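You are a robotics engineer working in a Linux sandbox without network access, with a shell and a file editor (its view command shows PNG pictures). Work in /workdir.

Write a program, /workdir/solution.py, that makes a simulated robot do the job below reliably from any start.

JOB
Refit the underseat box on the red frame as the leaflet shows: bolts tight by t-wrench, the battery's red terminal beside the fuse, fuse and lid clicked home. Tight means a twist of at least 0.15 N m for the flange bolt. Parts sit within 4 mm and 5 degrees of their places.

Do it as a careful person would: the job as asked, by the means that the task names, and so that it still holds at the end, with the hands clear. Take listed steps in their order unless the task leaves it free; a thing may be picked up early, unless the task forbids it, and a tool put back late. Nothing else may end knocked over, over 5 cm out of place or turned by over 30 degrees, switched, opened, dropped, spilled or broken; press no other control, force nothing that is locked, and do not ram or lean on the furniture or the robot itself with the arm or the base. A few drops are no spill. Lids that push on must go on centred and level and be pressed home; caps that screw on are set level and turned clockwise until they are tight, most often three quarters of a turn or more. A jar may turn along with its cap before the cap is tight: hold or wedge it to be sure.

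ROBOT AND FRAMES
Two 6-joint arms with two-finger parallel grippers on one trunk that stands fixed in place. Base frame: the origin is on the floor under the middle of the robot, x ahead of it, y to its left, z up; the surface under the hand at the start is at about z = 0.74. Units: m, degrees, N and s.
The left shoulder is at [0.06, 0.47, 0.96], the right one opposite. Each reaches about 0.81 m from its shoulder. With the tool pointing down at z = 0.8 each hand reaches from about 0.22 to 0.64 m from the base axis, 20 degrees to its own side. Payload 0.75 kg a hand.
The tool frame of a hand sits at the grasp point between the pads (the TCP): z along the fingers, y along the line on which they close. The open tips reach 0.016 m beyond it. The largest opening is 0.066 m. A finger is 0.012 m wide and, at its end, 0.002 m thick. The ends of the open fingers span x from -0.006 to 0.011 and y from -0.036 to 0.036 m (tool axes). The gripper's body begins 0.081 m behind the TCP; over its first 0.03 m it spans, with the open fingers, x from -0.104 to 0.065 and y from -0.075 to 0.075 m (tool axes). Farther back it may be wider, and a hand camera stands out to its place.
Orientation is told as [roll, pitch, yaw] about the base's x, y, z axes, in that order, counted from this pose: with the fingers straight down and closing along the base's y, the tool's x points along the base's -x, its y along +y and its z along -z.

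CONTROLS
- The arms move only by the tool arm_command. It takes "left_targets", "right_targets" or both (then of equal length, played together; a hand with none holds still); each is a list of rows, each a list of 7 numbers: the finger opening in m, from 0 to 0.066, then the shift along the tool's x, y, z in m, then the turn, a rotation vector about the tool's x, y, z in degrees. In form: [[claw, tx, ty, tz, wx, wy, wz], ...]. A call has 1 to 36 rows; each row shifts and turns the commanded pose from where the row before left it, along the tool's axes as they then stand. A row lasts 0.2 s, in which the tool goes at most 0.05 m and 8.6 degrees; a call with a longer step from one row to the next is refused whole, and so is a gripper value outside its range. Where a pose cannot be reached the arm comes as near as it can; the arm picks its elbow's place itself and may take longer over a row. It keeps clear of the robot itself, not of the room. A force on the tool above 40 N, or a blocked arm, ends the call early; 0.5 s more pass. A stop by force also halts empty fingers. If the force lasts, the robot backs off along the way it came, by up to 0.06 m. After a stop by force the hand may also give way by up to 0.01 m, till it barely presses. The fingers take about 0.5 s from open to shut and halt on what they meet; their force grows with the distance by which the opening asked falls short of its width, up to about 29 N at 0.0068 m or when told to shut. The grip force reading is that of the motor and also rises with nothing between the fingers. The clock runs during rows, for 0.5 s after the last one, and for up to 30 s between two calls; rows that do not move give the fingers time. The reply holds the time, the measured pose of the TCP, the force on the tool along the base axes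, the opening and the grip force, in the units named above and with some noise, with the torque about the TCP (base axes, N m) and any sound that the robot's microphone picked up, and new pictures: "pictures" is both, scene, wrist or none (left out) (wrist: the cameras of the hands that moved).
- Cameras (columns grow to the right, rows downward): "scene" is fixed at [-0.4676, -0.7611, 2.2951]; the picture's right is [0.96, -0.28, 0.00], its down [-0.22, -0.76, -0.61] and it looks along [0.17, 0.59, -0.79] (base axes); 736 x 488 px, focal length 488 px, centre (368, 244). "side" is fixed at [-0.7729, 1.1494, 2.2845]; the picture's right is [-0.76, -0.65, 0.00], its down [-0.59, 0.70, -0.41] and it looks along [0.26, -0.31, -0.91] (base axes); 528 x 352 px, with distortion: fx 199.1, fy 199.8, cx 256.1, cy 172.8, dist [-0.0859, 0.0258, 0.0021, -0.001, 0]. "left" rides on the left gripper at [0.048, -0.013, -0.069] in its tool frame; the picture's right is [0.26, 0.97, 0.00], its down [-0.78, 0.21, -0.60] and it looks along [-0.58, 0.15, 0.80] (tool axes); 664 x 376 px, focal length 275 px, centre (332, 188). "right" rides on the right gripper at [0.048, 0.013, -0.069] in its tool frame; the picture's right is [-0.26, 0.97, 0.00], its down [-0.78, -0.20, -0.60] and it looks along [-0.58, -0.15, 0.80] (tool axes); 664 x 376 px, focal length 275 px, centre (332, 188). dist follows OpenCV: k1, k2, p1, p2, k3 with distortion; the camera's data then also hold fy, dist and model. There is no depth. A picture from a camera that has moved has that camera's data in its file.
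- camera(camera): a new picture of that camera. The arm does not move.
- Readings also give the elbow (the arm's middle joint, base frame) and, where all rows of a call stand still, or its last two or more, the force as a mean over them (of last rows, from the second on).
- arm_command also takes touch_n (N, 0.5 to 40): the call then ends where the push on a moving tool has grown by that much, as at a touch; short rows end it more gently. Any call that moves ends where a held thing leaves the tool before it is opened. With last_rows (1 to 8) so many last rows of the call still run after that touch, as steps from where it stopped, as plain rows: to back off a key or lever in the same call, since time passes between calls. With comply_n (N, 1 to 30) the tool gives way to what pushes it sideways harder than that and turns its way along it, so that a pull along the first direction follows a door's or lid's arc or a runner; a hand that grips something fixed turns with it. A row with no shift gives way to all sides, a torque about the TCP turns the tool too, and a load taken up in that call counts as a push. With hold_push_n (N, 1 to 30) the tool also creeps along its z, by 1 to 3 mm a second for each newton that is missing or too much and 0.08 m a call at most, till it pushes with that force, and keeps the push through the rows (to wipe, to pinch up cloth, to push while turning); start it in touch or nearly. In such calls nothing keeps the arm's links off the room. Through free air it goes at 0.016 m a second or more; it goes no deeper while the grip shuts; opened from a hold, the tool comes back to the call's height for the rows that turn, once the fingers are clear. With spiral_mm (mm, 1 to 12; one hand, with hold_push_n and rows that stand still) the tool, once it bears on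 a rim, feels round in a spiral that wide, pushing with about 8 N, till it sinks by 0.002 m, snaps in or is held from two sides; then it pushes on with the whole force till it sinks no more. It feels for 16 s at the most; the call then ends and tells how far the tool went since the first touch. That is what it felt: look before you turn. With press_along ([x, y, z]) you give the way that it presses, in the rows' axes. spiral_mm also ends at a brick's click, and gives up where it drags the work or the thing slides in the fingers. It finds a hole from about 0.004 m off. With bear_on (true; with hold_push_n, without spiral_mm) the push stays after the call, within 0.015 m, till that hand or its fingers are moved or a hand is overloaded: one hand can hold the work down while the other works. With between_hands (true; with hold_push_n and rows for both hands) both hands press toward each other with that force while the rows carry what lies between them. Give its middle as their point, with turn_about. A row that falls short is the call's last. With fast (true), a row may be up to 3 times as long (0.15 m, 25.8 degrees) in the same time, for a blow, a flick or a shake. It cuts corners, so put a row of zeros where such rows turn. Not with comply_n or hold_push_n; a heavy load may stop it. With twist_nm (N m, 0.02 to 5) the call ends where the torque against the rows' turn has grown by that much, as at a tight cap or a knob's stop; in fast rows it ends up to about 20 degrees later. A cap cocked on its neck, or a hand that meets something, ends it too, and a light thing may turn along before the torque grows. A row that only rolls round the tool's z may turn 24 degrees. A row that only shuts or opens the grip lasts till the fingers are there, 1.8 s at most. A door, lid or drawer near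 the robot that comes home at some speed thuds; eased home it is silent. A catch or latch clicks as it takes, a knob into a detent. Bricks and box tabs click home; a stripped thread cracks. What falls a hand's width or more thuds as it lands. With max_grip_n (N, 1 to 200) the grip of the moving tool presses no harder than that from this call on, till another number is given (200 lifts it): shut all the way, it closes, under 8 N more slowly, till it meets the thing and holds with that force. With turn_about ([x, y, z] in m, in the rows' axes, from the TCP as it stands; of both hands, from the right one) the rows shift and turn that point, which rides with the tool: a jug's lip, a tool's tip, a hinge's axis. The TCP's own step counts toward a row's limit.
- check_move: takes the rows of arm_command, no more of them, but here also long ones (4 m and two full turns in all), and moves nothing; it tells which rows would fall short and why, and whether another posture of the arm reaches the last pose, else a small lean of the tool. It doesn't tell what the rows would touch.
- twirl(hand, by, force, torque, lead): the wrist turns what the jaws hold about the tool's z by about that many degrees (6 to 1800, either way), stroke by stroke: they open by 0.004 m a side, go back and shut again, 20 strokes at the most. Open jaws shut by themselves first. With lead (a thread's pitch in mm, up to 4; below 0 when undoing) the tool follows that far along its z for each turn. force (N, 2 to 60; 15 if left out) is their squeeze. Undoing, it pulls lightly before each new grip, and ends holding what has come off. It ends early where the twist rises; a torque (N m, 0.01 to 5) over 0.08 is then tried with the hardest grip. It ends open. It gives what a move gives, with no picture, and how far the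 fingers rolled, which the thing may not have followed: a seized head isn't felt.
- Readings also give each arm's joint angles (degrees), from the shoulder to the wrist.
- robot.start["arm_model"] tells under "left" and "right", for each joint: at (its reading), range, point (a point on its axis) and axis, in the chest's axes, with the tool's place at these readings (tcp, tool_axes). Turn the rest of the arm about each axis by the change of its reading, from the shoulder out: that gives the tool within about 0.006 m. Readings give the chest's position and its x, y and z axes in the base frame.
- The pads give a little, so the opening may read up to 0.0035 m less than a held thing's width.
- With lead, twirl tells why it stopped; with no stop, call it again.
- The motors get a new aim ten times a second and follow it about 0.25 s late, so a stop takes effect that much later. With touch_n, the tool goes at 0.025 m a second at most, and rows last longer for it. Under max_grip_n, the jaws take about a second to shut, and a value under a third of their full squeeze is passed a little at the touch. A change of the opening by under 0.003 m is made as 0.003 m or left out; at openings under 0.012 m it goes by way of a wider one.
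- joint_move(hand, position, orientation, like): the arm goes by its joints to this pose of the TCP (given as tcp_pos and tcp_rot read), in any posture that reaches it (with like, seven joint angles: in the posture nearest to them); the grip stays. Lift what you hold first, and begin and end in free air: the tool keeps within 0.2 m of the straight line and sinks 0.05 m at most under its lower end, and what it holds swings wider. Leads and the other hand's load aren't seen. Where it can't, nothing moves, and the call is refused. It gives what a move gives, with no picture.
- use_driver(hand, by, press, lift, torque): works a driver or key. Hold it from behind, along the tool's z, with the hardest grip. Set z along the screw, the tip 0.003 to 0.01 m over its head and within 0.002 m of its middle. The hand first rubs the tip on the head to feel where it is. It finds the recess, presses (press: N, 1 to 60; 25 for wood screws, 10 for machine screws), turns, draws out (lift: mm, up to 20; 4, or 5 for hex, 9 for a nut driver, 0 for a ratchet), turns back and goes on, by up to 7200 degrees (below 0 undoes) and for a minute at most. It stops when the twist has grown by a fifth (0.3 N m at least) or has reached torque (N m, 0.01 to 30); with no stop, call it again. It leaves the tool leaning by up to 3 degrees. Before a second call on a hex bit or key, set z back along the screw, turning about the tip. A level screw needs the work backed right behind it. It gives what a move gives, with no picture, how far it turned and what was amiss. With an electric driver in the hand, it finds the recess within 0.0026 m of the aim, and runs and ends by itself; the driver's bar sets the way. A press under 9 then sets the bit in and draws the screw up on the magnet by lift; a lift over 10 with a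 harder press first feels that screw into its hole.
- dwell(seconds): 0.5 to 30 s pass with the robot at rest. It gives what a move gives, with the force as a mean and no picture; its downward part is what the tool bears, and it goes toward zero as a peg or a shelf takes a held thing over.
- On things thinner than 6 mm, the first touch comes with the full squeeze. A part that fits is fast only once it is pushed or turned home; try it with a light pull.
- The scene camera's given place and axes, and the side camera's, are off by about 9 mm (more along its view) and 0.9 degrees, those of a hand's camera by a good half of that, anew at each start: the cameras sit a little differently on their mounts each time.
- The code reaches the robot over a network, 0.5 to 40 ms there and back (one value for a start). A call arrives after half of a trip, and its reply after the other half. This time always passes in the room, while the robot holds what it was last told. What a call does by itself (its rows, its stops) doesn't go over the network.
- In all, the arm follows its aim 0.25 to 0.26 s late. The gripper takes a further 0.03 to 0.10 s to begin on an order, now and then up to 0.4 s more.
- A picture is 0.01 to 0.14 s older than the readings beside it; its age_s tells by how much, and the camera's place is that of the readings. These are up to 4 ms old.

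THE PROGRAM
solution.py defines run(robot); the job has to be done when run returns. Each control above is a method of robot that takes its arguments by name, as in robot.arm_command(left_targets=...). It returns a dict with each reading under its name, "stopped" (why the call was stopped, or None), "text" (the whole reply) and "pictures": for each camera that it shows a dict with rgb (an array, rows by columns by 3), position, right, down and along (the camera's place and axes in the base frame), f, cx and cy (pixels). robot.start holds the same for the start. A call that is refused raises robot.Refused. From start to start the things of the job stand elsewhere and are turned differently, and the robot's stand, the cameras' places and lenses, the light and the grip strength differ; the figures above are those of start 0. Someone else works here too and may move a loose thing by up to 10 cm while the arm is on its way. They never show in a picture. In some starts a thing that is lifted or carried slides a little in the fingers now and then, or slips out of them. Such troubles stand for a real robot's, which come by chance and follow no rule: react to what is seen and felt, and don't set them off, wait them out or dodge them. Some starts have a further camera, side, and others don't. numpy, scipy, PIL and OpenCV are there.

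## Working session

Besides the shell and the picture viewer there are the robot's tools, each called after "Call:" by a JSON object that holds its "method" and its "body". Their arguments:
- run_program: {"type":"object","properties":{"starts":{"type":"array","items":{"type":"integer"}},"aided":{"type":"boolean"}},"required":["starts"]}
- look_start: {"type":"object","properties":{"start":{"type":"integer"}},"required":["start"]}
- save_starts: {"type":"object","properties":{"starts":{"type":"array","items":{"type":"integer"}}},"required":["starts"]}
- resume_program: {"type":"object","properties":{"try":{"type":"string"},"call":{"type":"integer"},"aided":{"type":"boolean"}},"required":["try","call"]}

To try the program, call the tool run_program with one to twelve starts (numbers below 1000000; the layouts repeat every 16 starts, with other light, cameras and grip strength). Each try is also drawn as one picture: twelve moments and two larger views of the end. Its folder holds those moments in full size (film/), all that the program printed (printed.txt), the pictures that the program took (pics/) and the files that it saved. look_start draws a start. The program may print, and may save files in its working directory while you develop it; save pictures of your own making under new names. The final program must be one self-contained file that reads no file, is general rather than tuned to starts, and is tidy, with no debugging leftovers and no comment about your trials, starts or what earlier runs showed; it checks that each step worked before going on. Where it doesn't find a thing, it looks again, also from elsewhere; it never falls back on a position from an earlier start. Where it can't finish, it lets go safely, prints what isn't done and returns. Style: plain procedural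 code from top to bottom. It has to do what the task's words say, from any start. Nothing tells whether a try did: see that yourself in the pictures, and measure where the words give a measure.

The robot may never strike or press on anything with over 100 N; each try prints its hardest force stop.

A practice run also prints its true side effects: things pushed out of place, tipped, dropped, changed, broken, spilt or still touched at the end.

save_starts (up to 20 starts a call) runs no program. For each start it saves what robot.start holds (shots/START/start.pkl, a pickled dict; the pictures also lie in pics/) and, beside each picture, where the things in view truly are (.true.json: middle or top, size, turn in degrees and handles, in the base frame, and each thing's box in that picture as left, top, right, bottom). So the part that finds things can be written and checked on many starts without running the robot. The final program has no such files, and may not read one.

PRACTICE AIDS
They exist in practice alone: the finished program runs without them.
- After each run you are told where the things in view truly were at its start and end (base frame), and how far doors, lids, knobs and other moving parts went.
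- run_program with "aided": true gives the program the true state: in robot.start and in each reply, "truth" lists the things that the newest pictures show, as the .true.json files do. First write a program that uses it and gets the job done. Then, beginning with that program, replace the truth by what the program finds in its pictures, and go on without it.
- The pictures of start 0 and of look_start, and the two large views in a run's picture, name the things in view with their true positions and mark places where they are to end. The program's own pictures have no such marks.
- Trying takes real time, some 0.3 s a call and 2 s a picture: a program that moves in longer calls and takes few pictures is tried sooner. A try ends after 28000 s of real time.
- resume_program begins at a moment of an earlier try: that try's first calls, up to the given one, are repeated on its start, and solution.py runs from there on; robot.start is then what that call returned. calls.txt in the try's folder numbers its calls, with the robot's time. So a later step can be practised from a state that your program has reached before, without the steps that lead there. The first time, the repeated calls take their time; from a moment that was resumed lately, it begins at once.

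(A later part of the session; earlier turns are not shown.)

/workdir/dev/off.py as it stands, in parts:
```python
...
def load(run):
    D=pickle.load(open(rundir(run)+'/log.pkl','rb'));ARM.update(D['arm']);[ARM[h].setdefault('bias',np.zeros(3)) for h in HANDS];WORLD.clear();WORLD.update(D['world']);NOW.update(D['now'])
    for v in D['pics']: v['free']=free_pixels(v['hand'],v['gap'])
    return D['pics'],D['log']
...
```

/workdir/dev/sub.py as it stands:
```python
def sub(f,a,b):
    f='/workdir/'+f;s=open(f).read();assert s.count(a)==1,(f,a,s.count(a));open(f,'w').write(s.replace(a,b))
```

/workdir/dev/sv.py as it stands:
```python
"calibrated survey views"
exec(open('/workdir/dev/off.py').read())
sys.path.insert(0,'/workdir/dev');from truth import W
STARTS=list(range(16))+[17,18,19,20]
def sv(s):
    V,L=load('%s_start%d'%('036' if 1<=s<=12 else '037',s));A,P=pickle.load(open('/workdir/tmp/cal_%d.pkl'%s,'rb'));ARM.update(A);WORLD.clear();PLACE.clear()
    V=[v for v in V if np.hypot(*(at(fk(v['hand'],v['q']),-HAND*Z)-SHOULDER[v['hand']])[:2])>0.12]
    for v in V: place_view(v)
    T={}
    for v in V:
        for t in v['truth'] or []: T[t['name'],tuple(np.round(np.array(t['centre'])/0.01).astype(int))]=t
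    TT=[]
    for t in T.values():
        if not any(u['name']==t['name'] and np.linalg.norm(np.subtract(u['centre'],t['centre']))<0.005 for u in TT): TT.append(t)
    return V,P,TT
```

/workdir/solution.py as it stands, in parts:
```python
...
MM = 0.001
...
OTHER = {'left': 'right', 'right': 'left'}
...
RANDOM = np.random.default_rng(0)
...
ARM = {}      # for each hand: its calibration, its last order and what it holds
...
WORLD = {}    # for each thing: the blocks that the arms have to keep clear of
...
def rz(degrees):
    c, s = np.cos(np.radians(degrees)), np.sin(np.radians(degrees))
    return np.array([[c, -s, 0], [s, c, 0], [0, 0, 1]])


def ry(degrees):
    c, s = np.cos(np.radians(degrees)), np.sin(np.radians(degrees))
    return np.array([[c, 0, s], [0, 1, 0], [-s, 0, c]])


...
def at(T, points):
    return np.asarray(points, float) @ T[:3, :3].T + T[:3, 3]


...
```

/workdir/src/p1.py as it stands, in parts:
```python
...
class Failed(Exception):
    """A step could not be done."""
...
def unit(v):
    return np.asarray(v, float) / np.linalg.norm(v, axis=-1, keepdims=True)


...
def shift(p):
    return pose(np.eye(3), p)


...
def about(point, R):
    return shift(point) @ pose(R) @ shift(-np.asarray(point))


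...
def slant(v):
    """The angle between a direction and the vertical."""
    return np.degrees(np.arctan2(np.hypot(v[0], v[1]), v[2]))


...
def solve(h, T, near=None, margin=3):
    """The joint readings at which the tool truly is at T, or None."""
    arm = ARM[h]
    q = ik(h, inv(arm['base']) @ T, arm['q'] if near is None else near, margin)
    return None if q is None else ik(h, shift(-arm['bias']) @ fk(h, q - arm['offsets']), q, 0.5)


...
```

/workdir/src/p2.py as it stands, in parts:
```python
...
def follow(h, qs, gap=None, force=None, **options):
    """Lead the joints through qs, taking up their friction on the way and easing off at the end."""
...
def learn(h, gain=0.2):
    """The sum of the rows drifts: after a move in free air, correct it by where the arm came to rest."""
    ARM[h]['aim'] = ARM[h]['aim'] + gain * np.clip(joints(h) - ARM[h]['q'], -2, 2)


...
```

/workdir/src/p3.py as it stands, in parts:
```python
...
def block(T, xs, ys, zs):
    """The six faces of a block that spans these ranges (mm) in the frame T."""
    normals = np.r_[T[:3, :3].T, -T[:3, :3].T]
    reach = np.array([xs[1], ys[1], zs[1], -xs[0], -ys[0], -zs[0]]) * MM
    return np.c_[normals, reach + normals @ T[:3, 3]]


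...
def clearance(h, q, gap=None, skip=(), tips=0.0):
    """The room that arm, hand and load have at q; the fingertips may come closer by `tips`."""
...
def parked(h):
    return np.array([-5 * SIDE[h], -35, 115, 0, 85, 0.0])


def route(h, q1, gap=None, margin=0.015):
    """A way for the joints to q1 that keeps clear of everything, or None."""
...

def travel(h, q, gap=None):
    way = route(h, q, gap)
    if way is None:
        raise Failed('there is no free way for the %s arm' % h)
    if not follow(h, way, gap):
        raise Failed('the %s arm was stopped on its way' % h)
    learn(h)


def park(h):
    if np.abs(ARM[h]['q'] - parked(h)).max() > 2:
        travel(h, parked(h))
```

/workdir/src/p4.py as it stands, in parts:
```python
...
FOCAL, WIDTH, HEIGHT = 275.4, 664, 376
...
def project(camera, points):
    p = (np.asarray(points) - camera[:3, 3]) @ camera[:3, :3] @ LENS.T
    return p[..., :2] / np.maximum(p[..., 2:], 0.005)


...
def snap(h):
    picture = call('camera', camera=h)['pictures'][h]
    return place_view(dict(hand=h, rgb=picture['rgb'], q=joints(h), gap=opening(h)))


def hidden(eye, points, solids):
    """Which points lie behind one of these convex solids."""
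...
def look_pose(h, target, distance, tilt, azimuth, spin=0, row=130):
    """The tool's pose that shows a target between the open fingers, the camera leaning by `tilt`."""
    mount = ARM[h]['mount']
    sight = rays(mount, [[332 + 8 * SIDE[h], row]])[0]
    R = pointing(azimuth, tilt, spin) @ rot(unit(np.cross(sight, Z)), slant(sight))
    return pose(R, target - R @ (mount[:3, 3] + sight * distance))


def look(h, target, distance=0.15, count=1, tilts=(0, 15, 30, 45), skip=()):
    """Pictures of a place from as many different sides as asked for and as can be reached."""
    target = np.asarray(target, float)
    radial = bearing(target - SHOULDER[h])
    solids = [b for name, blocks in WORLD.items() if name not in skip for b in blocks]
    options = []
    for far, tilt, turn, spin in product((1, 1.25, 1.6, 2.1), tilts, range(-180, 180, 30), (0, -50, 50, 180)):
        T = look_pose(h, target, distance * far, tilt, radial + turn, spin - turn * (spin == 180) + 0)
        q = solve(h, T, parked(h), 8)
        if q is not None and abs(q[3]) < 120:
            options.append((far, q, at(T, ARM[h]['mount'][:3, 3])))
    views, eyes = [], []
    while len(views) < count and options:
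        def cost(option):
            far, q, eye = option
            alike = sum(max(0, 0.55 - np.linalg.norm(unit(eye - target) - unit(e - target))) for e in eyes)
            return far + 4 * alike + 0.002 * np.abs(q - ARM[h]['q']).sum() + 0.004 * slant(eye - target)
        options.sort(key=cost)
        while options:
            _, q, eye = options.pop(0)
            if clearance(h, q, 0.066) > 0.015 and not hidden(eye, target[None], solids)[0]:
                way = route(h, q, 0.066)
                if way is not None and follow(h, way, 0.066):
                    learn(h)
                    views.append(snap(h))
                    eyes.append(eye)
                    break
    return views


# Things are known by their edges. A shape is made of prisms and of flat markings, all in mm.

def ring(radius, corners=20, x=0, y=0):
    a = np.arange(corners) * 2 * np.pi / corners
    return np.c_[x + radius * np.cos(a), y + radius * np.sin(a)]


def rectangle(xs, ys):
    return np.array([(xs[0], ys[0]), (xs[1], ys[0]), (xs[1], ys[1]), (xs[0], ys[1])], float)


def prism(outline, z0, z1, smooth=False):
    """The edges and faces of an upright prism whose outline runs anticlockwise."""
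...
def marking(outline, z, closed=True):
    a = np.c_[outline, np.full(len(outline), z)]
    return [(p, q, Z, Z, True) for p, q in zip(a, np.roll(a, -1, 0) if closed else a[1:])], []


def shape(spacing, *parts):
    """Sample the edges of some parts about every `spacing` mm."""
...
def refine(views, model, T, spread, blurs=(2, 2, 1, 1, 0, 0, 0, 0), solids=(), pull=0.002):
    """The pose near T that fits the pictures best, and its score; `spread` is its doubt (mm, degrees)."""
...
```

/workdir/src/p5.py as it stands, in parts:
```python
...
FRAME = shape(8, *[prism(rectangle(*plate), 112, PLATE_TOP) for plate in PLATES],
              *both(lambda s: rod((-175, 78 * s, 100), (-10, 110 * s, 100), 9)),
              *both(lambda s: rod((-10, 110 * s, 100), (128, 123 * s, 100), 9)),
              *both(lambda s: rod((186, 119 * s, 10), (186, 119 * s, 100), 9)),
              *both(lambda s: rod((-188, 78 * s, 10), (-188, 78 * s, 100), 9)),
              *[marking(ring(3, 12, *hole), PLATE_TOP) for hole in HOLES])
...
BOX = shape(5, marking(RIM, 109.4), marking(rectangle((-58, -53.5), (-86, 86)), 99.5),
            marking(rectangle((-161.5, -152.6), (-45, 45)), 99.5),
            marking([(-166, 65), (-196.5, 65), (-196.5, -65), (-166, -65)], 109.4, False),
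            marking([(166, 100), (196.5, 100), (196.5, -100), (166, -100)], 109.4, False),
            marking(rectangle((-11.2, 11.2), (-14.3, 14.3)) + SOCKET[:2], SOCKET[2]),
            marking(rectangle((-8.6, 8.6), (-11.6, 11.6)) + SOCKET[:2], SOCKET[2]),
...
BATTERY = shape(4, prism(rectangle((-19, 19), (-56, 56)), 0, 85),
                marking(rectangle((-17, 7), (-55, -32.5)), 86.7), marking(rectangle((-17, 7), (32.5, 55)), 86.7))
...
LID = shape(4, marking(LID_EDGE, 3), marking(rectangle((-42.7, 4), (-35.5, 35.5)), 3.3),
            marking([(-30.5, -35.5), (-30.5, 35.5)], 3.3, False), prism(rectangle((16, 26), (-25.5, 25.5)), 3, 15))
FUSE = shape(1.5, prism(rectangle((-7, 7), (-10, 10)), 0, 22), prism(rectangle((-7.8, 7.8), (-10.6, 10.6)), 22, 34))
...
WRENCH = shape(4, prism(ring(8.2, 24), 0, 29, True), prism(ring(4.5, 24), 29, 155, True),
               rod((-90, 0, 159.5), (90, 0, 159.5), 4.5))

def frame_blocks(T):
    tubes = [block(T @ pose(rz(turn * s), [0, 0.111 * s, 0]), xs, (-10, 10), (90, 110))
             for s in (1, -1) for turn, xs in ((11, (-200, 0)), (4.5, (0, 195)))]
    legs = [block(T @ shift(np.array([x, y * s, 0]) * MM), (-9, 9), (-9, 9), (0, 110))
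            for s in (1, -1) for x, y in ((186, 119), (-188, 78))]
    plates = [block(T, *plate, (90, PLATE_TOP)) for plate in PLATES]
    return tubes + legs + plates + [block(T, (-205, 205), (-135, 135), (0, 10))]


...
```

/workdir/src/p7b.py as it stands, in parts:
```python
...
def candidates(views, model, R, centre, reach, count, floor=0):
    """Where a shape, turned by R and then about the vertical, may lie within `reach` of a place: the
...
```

```bash
cd /workdir; python - <<'E'
import pickle,glob
seen=set()
for f in sorted(glob.glob('/workdir/runs/*/log.pkl')):
    try: D=pickle.load(open(f,'rb'))
    except Exception as e: continue
    L=D['log'] if isinstance(D,dict) else D
    for l in L:
        r=l[2]
        if isinstance(r,dict) and r.get('stopped') and r['stopped'][:30] not in seen: seen.add(r['stopped'][:30]);print(f,r['stopped'])
E
```

```text
/workdir/runs/016_start0/log.pkl stopped in row 3 (left hand): the force on the tool passed its limit at 40 N (the readings are from after the stop); the commanded pose is now the measured one
/workdir/runs/016_start0/log.pkl stopped in row 9 (left hand): the force on the tool passed its limit at 48 N (the readings are from after the stop); the commanded pose is now the measured one
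/workdir/runs/016_start0/log.pkl stopped in row 5 (left hand): the force on the tool passed its limit at 40 N (the readings are from after the stop); the commanded pose is now the measured one
```

```bash
cd /workdir; python - <<'E'
exec(open('/workdir/dev/sub.py').read())
# ---- travel retry
sub('src/p3.py','''def travel(h, q, gap=None):
    way = route(h, q, gap)
    if way is None:
        raise Failed('there is no free way for the %s arm' % h)
    if not follow(h, way, gap):
        raise Failed('the %s arm was stopped on its way' % h)
    learn(h)
''','''def travel(h, q, gap=None):
    if q is None:
        raise Failed('a place is out of reach of the %s arm' % h)
    for margin in (0.015, 0.015, 0.01, 0.006):
        way = route(h, q, gap, margin)
        if way is not None and follow(h, way, gap):
            return learn(h)
    raise Failed('there is no free way for the %s arm' % h)
''')
s=open('src/p4.py').read()
a=s.index('def look(h');b=s.index('# Things are known by their edges')
s=s[:a]+'''def look(target, distance, count=1, skip=(), tilts=(0, 45), h=None):
    """Pictures of a place from different sides, taken by the nearer hand unless one is named."""
    if h is None:
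        h = 'left' if target[1] > 0 else 'right'
        park(OTHER[h])
    solids = [b for name, blocks in WORLD.items() if name not in skip for b in blocks]
    options = []
    for far, *how in RANDOM.uniform((0, tilts[0], -180, -180), (1, tilts[1], 180, 180), (600, 4)):
        T = look_pose(h, target, distance + 0.2 * far ** 3, *how)
        q = solve(h, T, parked(h), 8)
        if q is not None and abs(q[3]) < 110 and abs(q[5]) < 140:
            options.append((q, at(T, ARM[h]['mount'][:3, 3]) - target))
    views = []

    def cost(option):
        q, eye = option
        alike = sum(max(0, 0.55 - np.linalg.norm(unit(eye) - unit(v['camera'][:3, 3] - target))) for v in views)
        return np.linalg.norm(eye) / distance + 4 * alike + 0.001 * np.abs(q - ARM[h]['q']).sum() + 0.003 * slant(eye)

    while len(views) < count and options:
        options.sort(key=cost)
        while options:
            q, eye = options.pop(0)
            if clearance(h, q, 0.066) > 0.015 and not hidden(target + eye, target[None], solids)[0]:
                travel(h, q, 0.066)
                views.append(snap(h))
                break
    return views


def showing(views, point, within=0.6):
    """The views that show a point from no farther than `within`, the nearest first."""
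    def distance(view):
        u, v = project(view['camera'], point)
        inside = 25 < u < WIDTH - 25 and 20 < v < HEIGHT - 20 and view['free'][int(v), int(u)]
        return np.linalg.norm(view['camera'][:3, 3] - point) if inside else np.inf
    return [view for view in sorted(views, key=distance) if distance(view) < within]


'''+s[b:]
open('src/p4.py','w').write(s)
sub('src/p5.py','''

def frame_blocks(T):''','''RACK = shape(4, prism(rectangle((-30, 30), (-105, 105)), 0, 7.7), prism(rectangle((-13, 13), (-88.5, 50.5)), 7.7, 21.5),
             *[marking(ring(2.4, 8, 0, y), 21.5) for y in (-73, -37, -1, 35)])
STAND_FLOOR, STAND_TOP = 8, 57


def frame_blocks(T):''')
open('src/p5.py','a').write('''

def wrench_blocks(T):
    return [block(T, (-5, 5), (-5, 5), (0, 164)), block(T, (-8.2, 8.2), (-8.2, 8.2), (0, 29)),
            block(T, (-91, 91), (-5, 5), (154.5, 164.5))]


def stand_blocks(T):
    return [block(T, (-28, 28), (-32, 32), (0, 8)), block(T, (-18, 18), (-18, 18), (0, STAND_TOP))]


def rack_blocks(T):
    screws = [block(T @ shift(np.array([x, y, 0]) * MM), (-3, 3), (-3, 3), (0, 10.7))
              for x, y in product((-22.5, 22.5), (-96, 96))]
    return screws + [block(T, (-30, 30), (-105, 105), (0, 7.7)), block(T, (-13, 13), (-88.5, 50.5), (0, 21.5))]
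''')
E
cat > tmp/t30.py <<'E'
exec(open('/workdir/dev/sv.py').read())
N={'box':'underseat box','battery':'slim battery','lid':'battery lid','fuse':'fuse block','wrench':'short t-wrench','frame':None,'rack':None}
M=dict(box=BOX,battery=BATTERY,lid=LID,fuse=FUSE,wrench=WRENCH,frame=FRAME,rack=RACK)
for s in map(int,sys.argv[2:]):
    V,P,T=sv(s)
    for k in sys.argv[1].split(','):
        t=time.time();R={'fuse':ry(87)}.get(k,np.eye(3));m=M[k];mid=(m['points'].min(0)+m['points'].max(0))/2
        C=candidates(V,m,R,np.array([0.52,0]),np.array([0.28,0.62]),8 if k=='fuse' else 3,0.008 if k=='wrench' else 0.003 if k=='fuse' else 0)
        t1=time.time()-t
        tr=[np.array(u['centre'][:2]) for u in T if u['name']==N[k]] or [np.array(W[s%16])+([0.099,-0.4925] if k=='frame' else [-0.009,-0.148])]
        out=[]
        for A in C:
          for f in (0,180) if k in('rack','fuse') else (0,):
            B=about(at(A,mid),rz(f))@A
            B,sc=refine(showing(V,at(B,mid))[:6],m,B,[2,2,3 if k=='fuse' else 1,0.3,0.3,5 if k=='fuse' else 1.5],(2,1,1,0,0))
            out.append('%.2f%s'%(sc,'*' if min(np.linalg.norm(at(B,mid)[:2]-c) for c in tr)<0.012 else ''))
        print(s,k,'t %.1f %.1f'%(t1,time.time()-t),*out,flush=True)
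E
export OMP_NUM_THREADS=1; (python tmp/t30.py rack,wrench,fuse,frame,box,battery,lid 0 1 2 3 > tmp/o1.txt &  python tmp/t30.py rack,wrench,fuse,frame,box,battery,lid 4 5 13 7 > tmp/o2.txt; wait); cat tmp/o1.txt tmp/o2.txt | sort -k2,2 -k1,1n
```

```text
0 battery t 3.1 3.3 0.49* 0.23 0.20
1 battery t 2.9 3.2 0.41* 0.19 0.15
2 battery t 2.8 3.1 0.40* 0.18 0.20
3 battery t 3.0 3.3 0.40* 0.16 0.19
4 battery t 3.0 3.3 0.47* 0.23 0.24
5 battery t 2.9 3.1 0.45* 0.22 0.19
7 battery t 3.0 3.4 0.46* 0.21 0.20
13 battery t 3.0 3.3 0.45* 0.20 0.20
0 box t 4.5 5.0 0.46* 0.21 0.17
1 box t 4.7 5.2 0.48* 0.16 0.19
2 box t 4.5 5.0 0.48* 0.15 0.15
3 box t 4.7 5.2 0.44* 0.17 0.15
4 box t 4.7 5.1 0.44* 0.17 0.18
5 box t 4.5 4.9 0.43* 0.11 0.11
7 box t 4.6 5.1 0.47* 0.15 0.14
13 box t 4.4 5.0 0.49* 0.15 0.13
0 frame t 5.1 6.0 0.41* 0.09 0.03
1 frame t 5.1 5.9 0.41* 0.20 0.08
2 frame t 5.0 5.8 0.41* 0.09 0.03
3 frame t 5.3 6.1 0.37* 0.11 0.13
4 frame t 5.5 6.3 0.40* 0.08 0.12
5 frame t 5.3 6.1 0.38* 0.07 0.06
7 frame t 5.1 6.0 0.40* 0.08 0.05
13 frame t 5.0 5.8 0.39* 0.10 0.02
0 fuse t 3.6 5.0 0.36* 0.32* 0.24* 0.34* 0.23 0.36* 0.18 0.24* 0.13 0.10 0.10 0.11 0.11 0.05 0.09 0.09
1 fuse t 3.5 5.0 0.19* 0.19* 0.14* 0.12* 0.12* 0.09* 0.08 0.06 0.14 0.13 0.09 0.10 0.15 0.08 0.12* 0.19*
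2 fuse t 3.5 5.0 0.41* 0.31* 0.20* 0.15* 0.24* 0.41* 0.14 0.20 0.11 0.11 0.08 0.07 0.12 0.16 0.13 0.10
3 fuse t 3.6 5.0 0.32* 0.30* 0.21* 0.28* 0.21 0.30* 0.12 0.20 0.11 0.06 0.11 0.08 0.12 0.10 0.10 0.04
4 fuse t 3.7 5.2 0.38* 0.29* 0.21* 0.16* 0.25* 0.13* 0.22* 0.11* 0.14 0.11 0.15 0.09 0.08 0.05 0.09 0.06
5 fuse t 3.6 5.1 0.37* 0.34* 0.25* 0.16* 0.20* 0.09* 0.18* 0.09* 0.23 0.28* 0.15 0.07 0.18 0.11 0.11 0.08
7 fuse t 3.5 4.9 0.25* 0.25* 0.23* 0.25* 0.16 0.24* 0.11 0.16 0.17 0.11 0.10 0.05 0.12 0.08 0.10 0.09
13 fuse t 3.5 4.7 0.16 0.18 0.32* 0.30* 0.17 0.19 0.18 0.15 0.14 0.07 0.16 0.19 0.17 0.14 0.15* 0.11
0 lid t 2.4 2.8 0.41* 0.20 0.16
1 lid t 2.3 2.7 0.44* 0.19 0.17
2 lid t 2.3 2.6 0.43* 0.20 0.17
3 lid t 2.4 2.7 0.37* 0.20 0.16
4 lid t 2.5 2.8 0.44* 0.23 0.19
5 lid t 2.2 2.6 0.44* 0.18 0.20
7 lid t 2.4 2.8 0.41* 0.24 0.18
13 lid t 2.4 2.8 0.40* 0.21 0.23
0 rack t 2.9 4.1 0.44* 0.39* 0.30 0.34 0.23 0.23
1 rack t 2.8 4.0 0.45* 0.41* 0.33 0.37 0.27 0.26
2 rack t 2.8 4.1 0.47* 0.42* 0.35 0.39 0.28 0.27
3 rack t 2.7 3.9 0.45* 0.40* 0.34 0.38 0.25 0.25
4 rack t 2.8 4.1 0.47* 0.42* 0.33 0.38 0.27 0.27
5 rack t 2.8 4.0 0.50* 0.44* 0.35 0.39 0.26 0.27
7 rack t 2.6 3.6 0.48* 0.41* 0.38 0.42 0.24 0.24
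13 rack t 2.8 4.0 0.48* 0.41* 0.34 0.39 0.25 0.25
0 wrench t 2.1 2.6 0.34* 0.19 0.18
1 wrench t 2.1 2.5 0.33* 0.16 0.19
2 wrench t 2.1 2.6 0.40* 0.18 0.16
3 wrench t 2.1 2.6 0.35* 0.20 0.16
4 wrench t 2.1 2.7 0.35* 0.17 0.17
5 wrench t 2.1 2.5 0.38* 0.12 0.11
7 wrench t 2.0 2.5 0.38* 0.17 0.15
13 wrench t 2.1 2.3 0.39* 0.03 0.14
```

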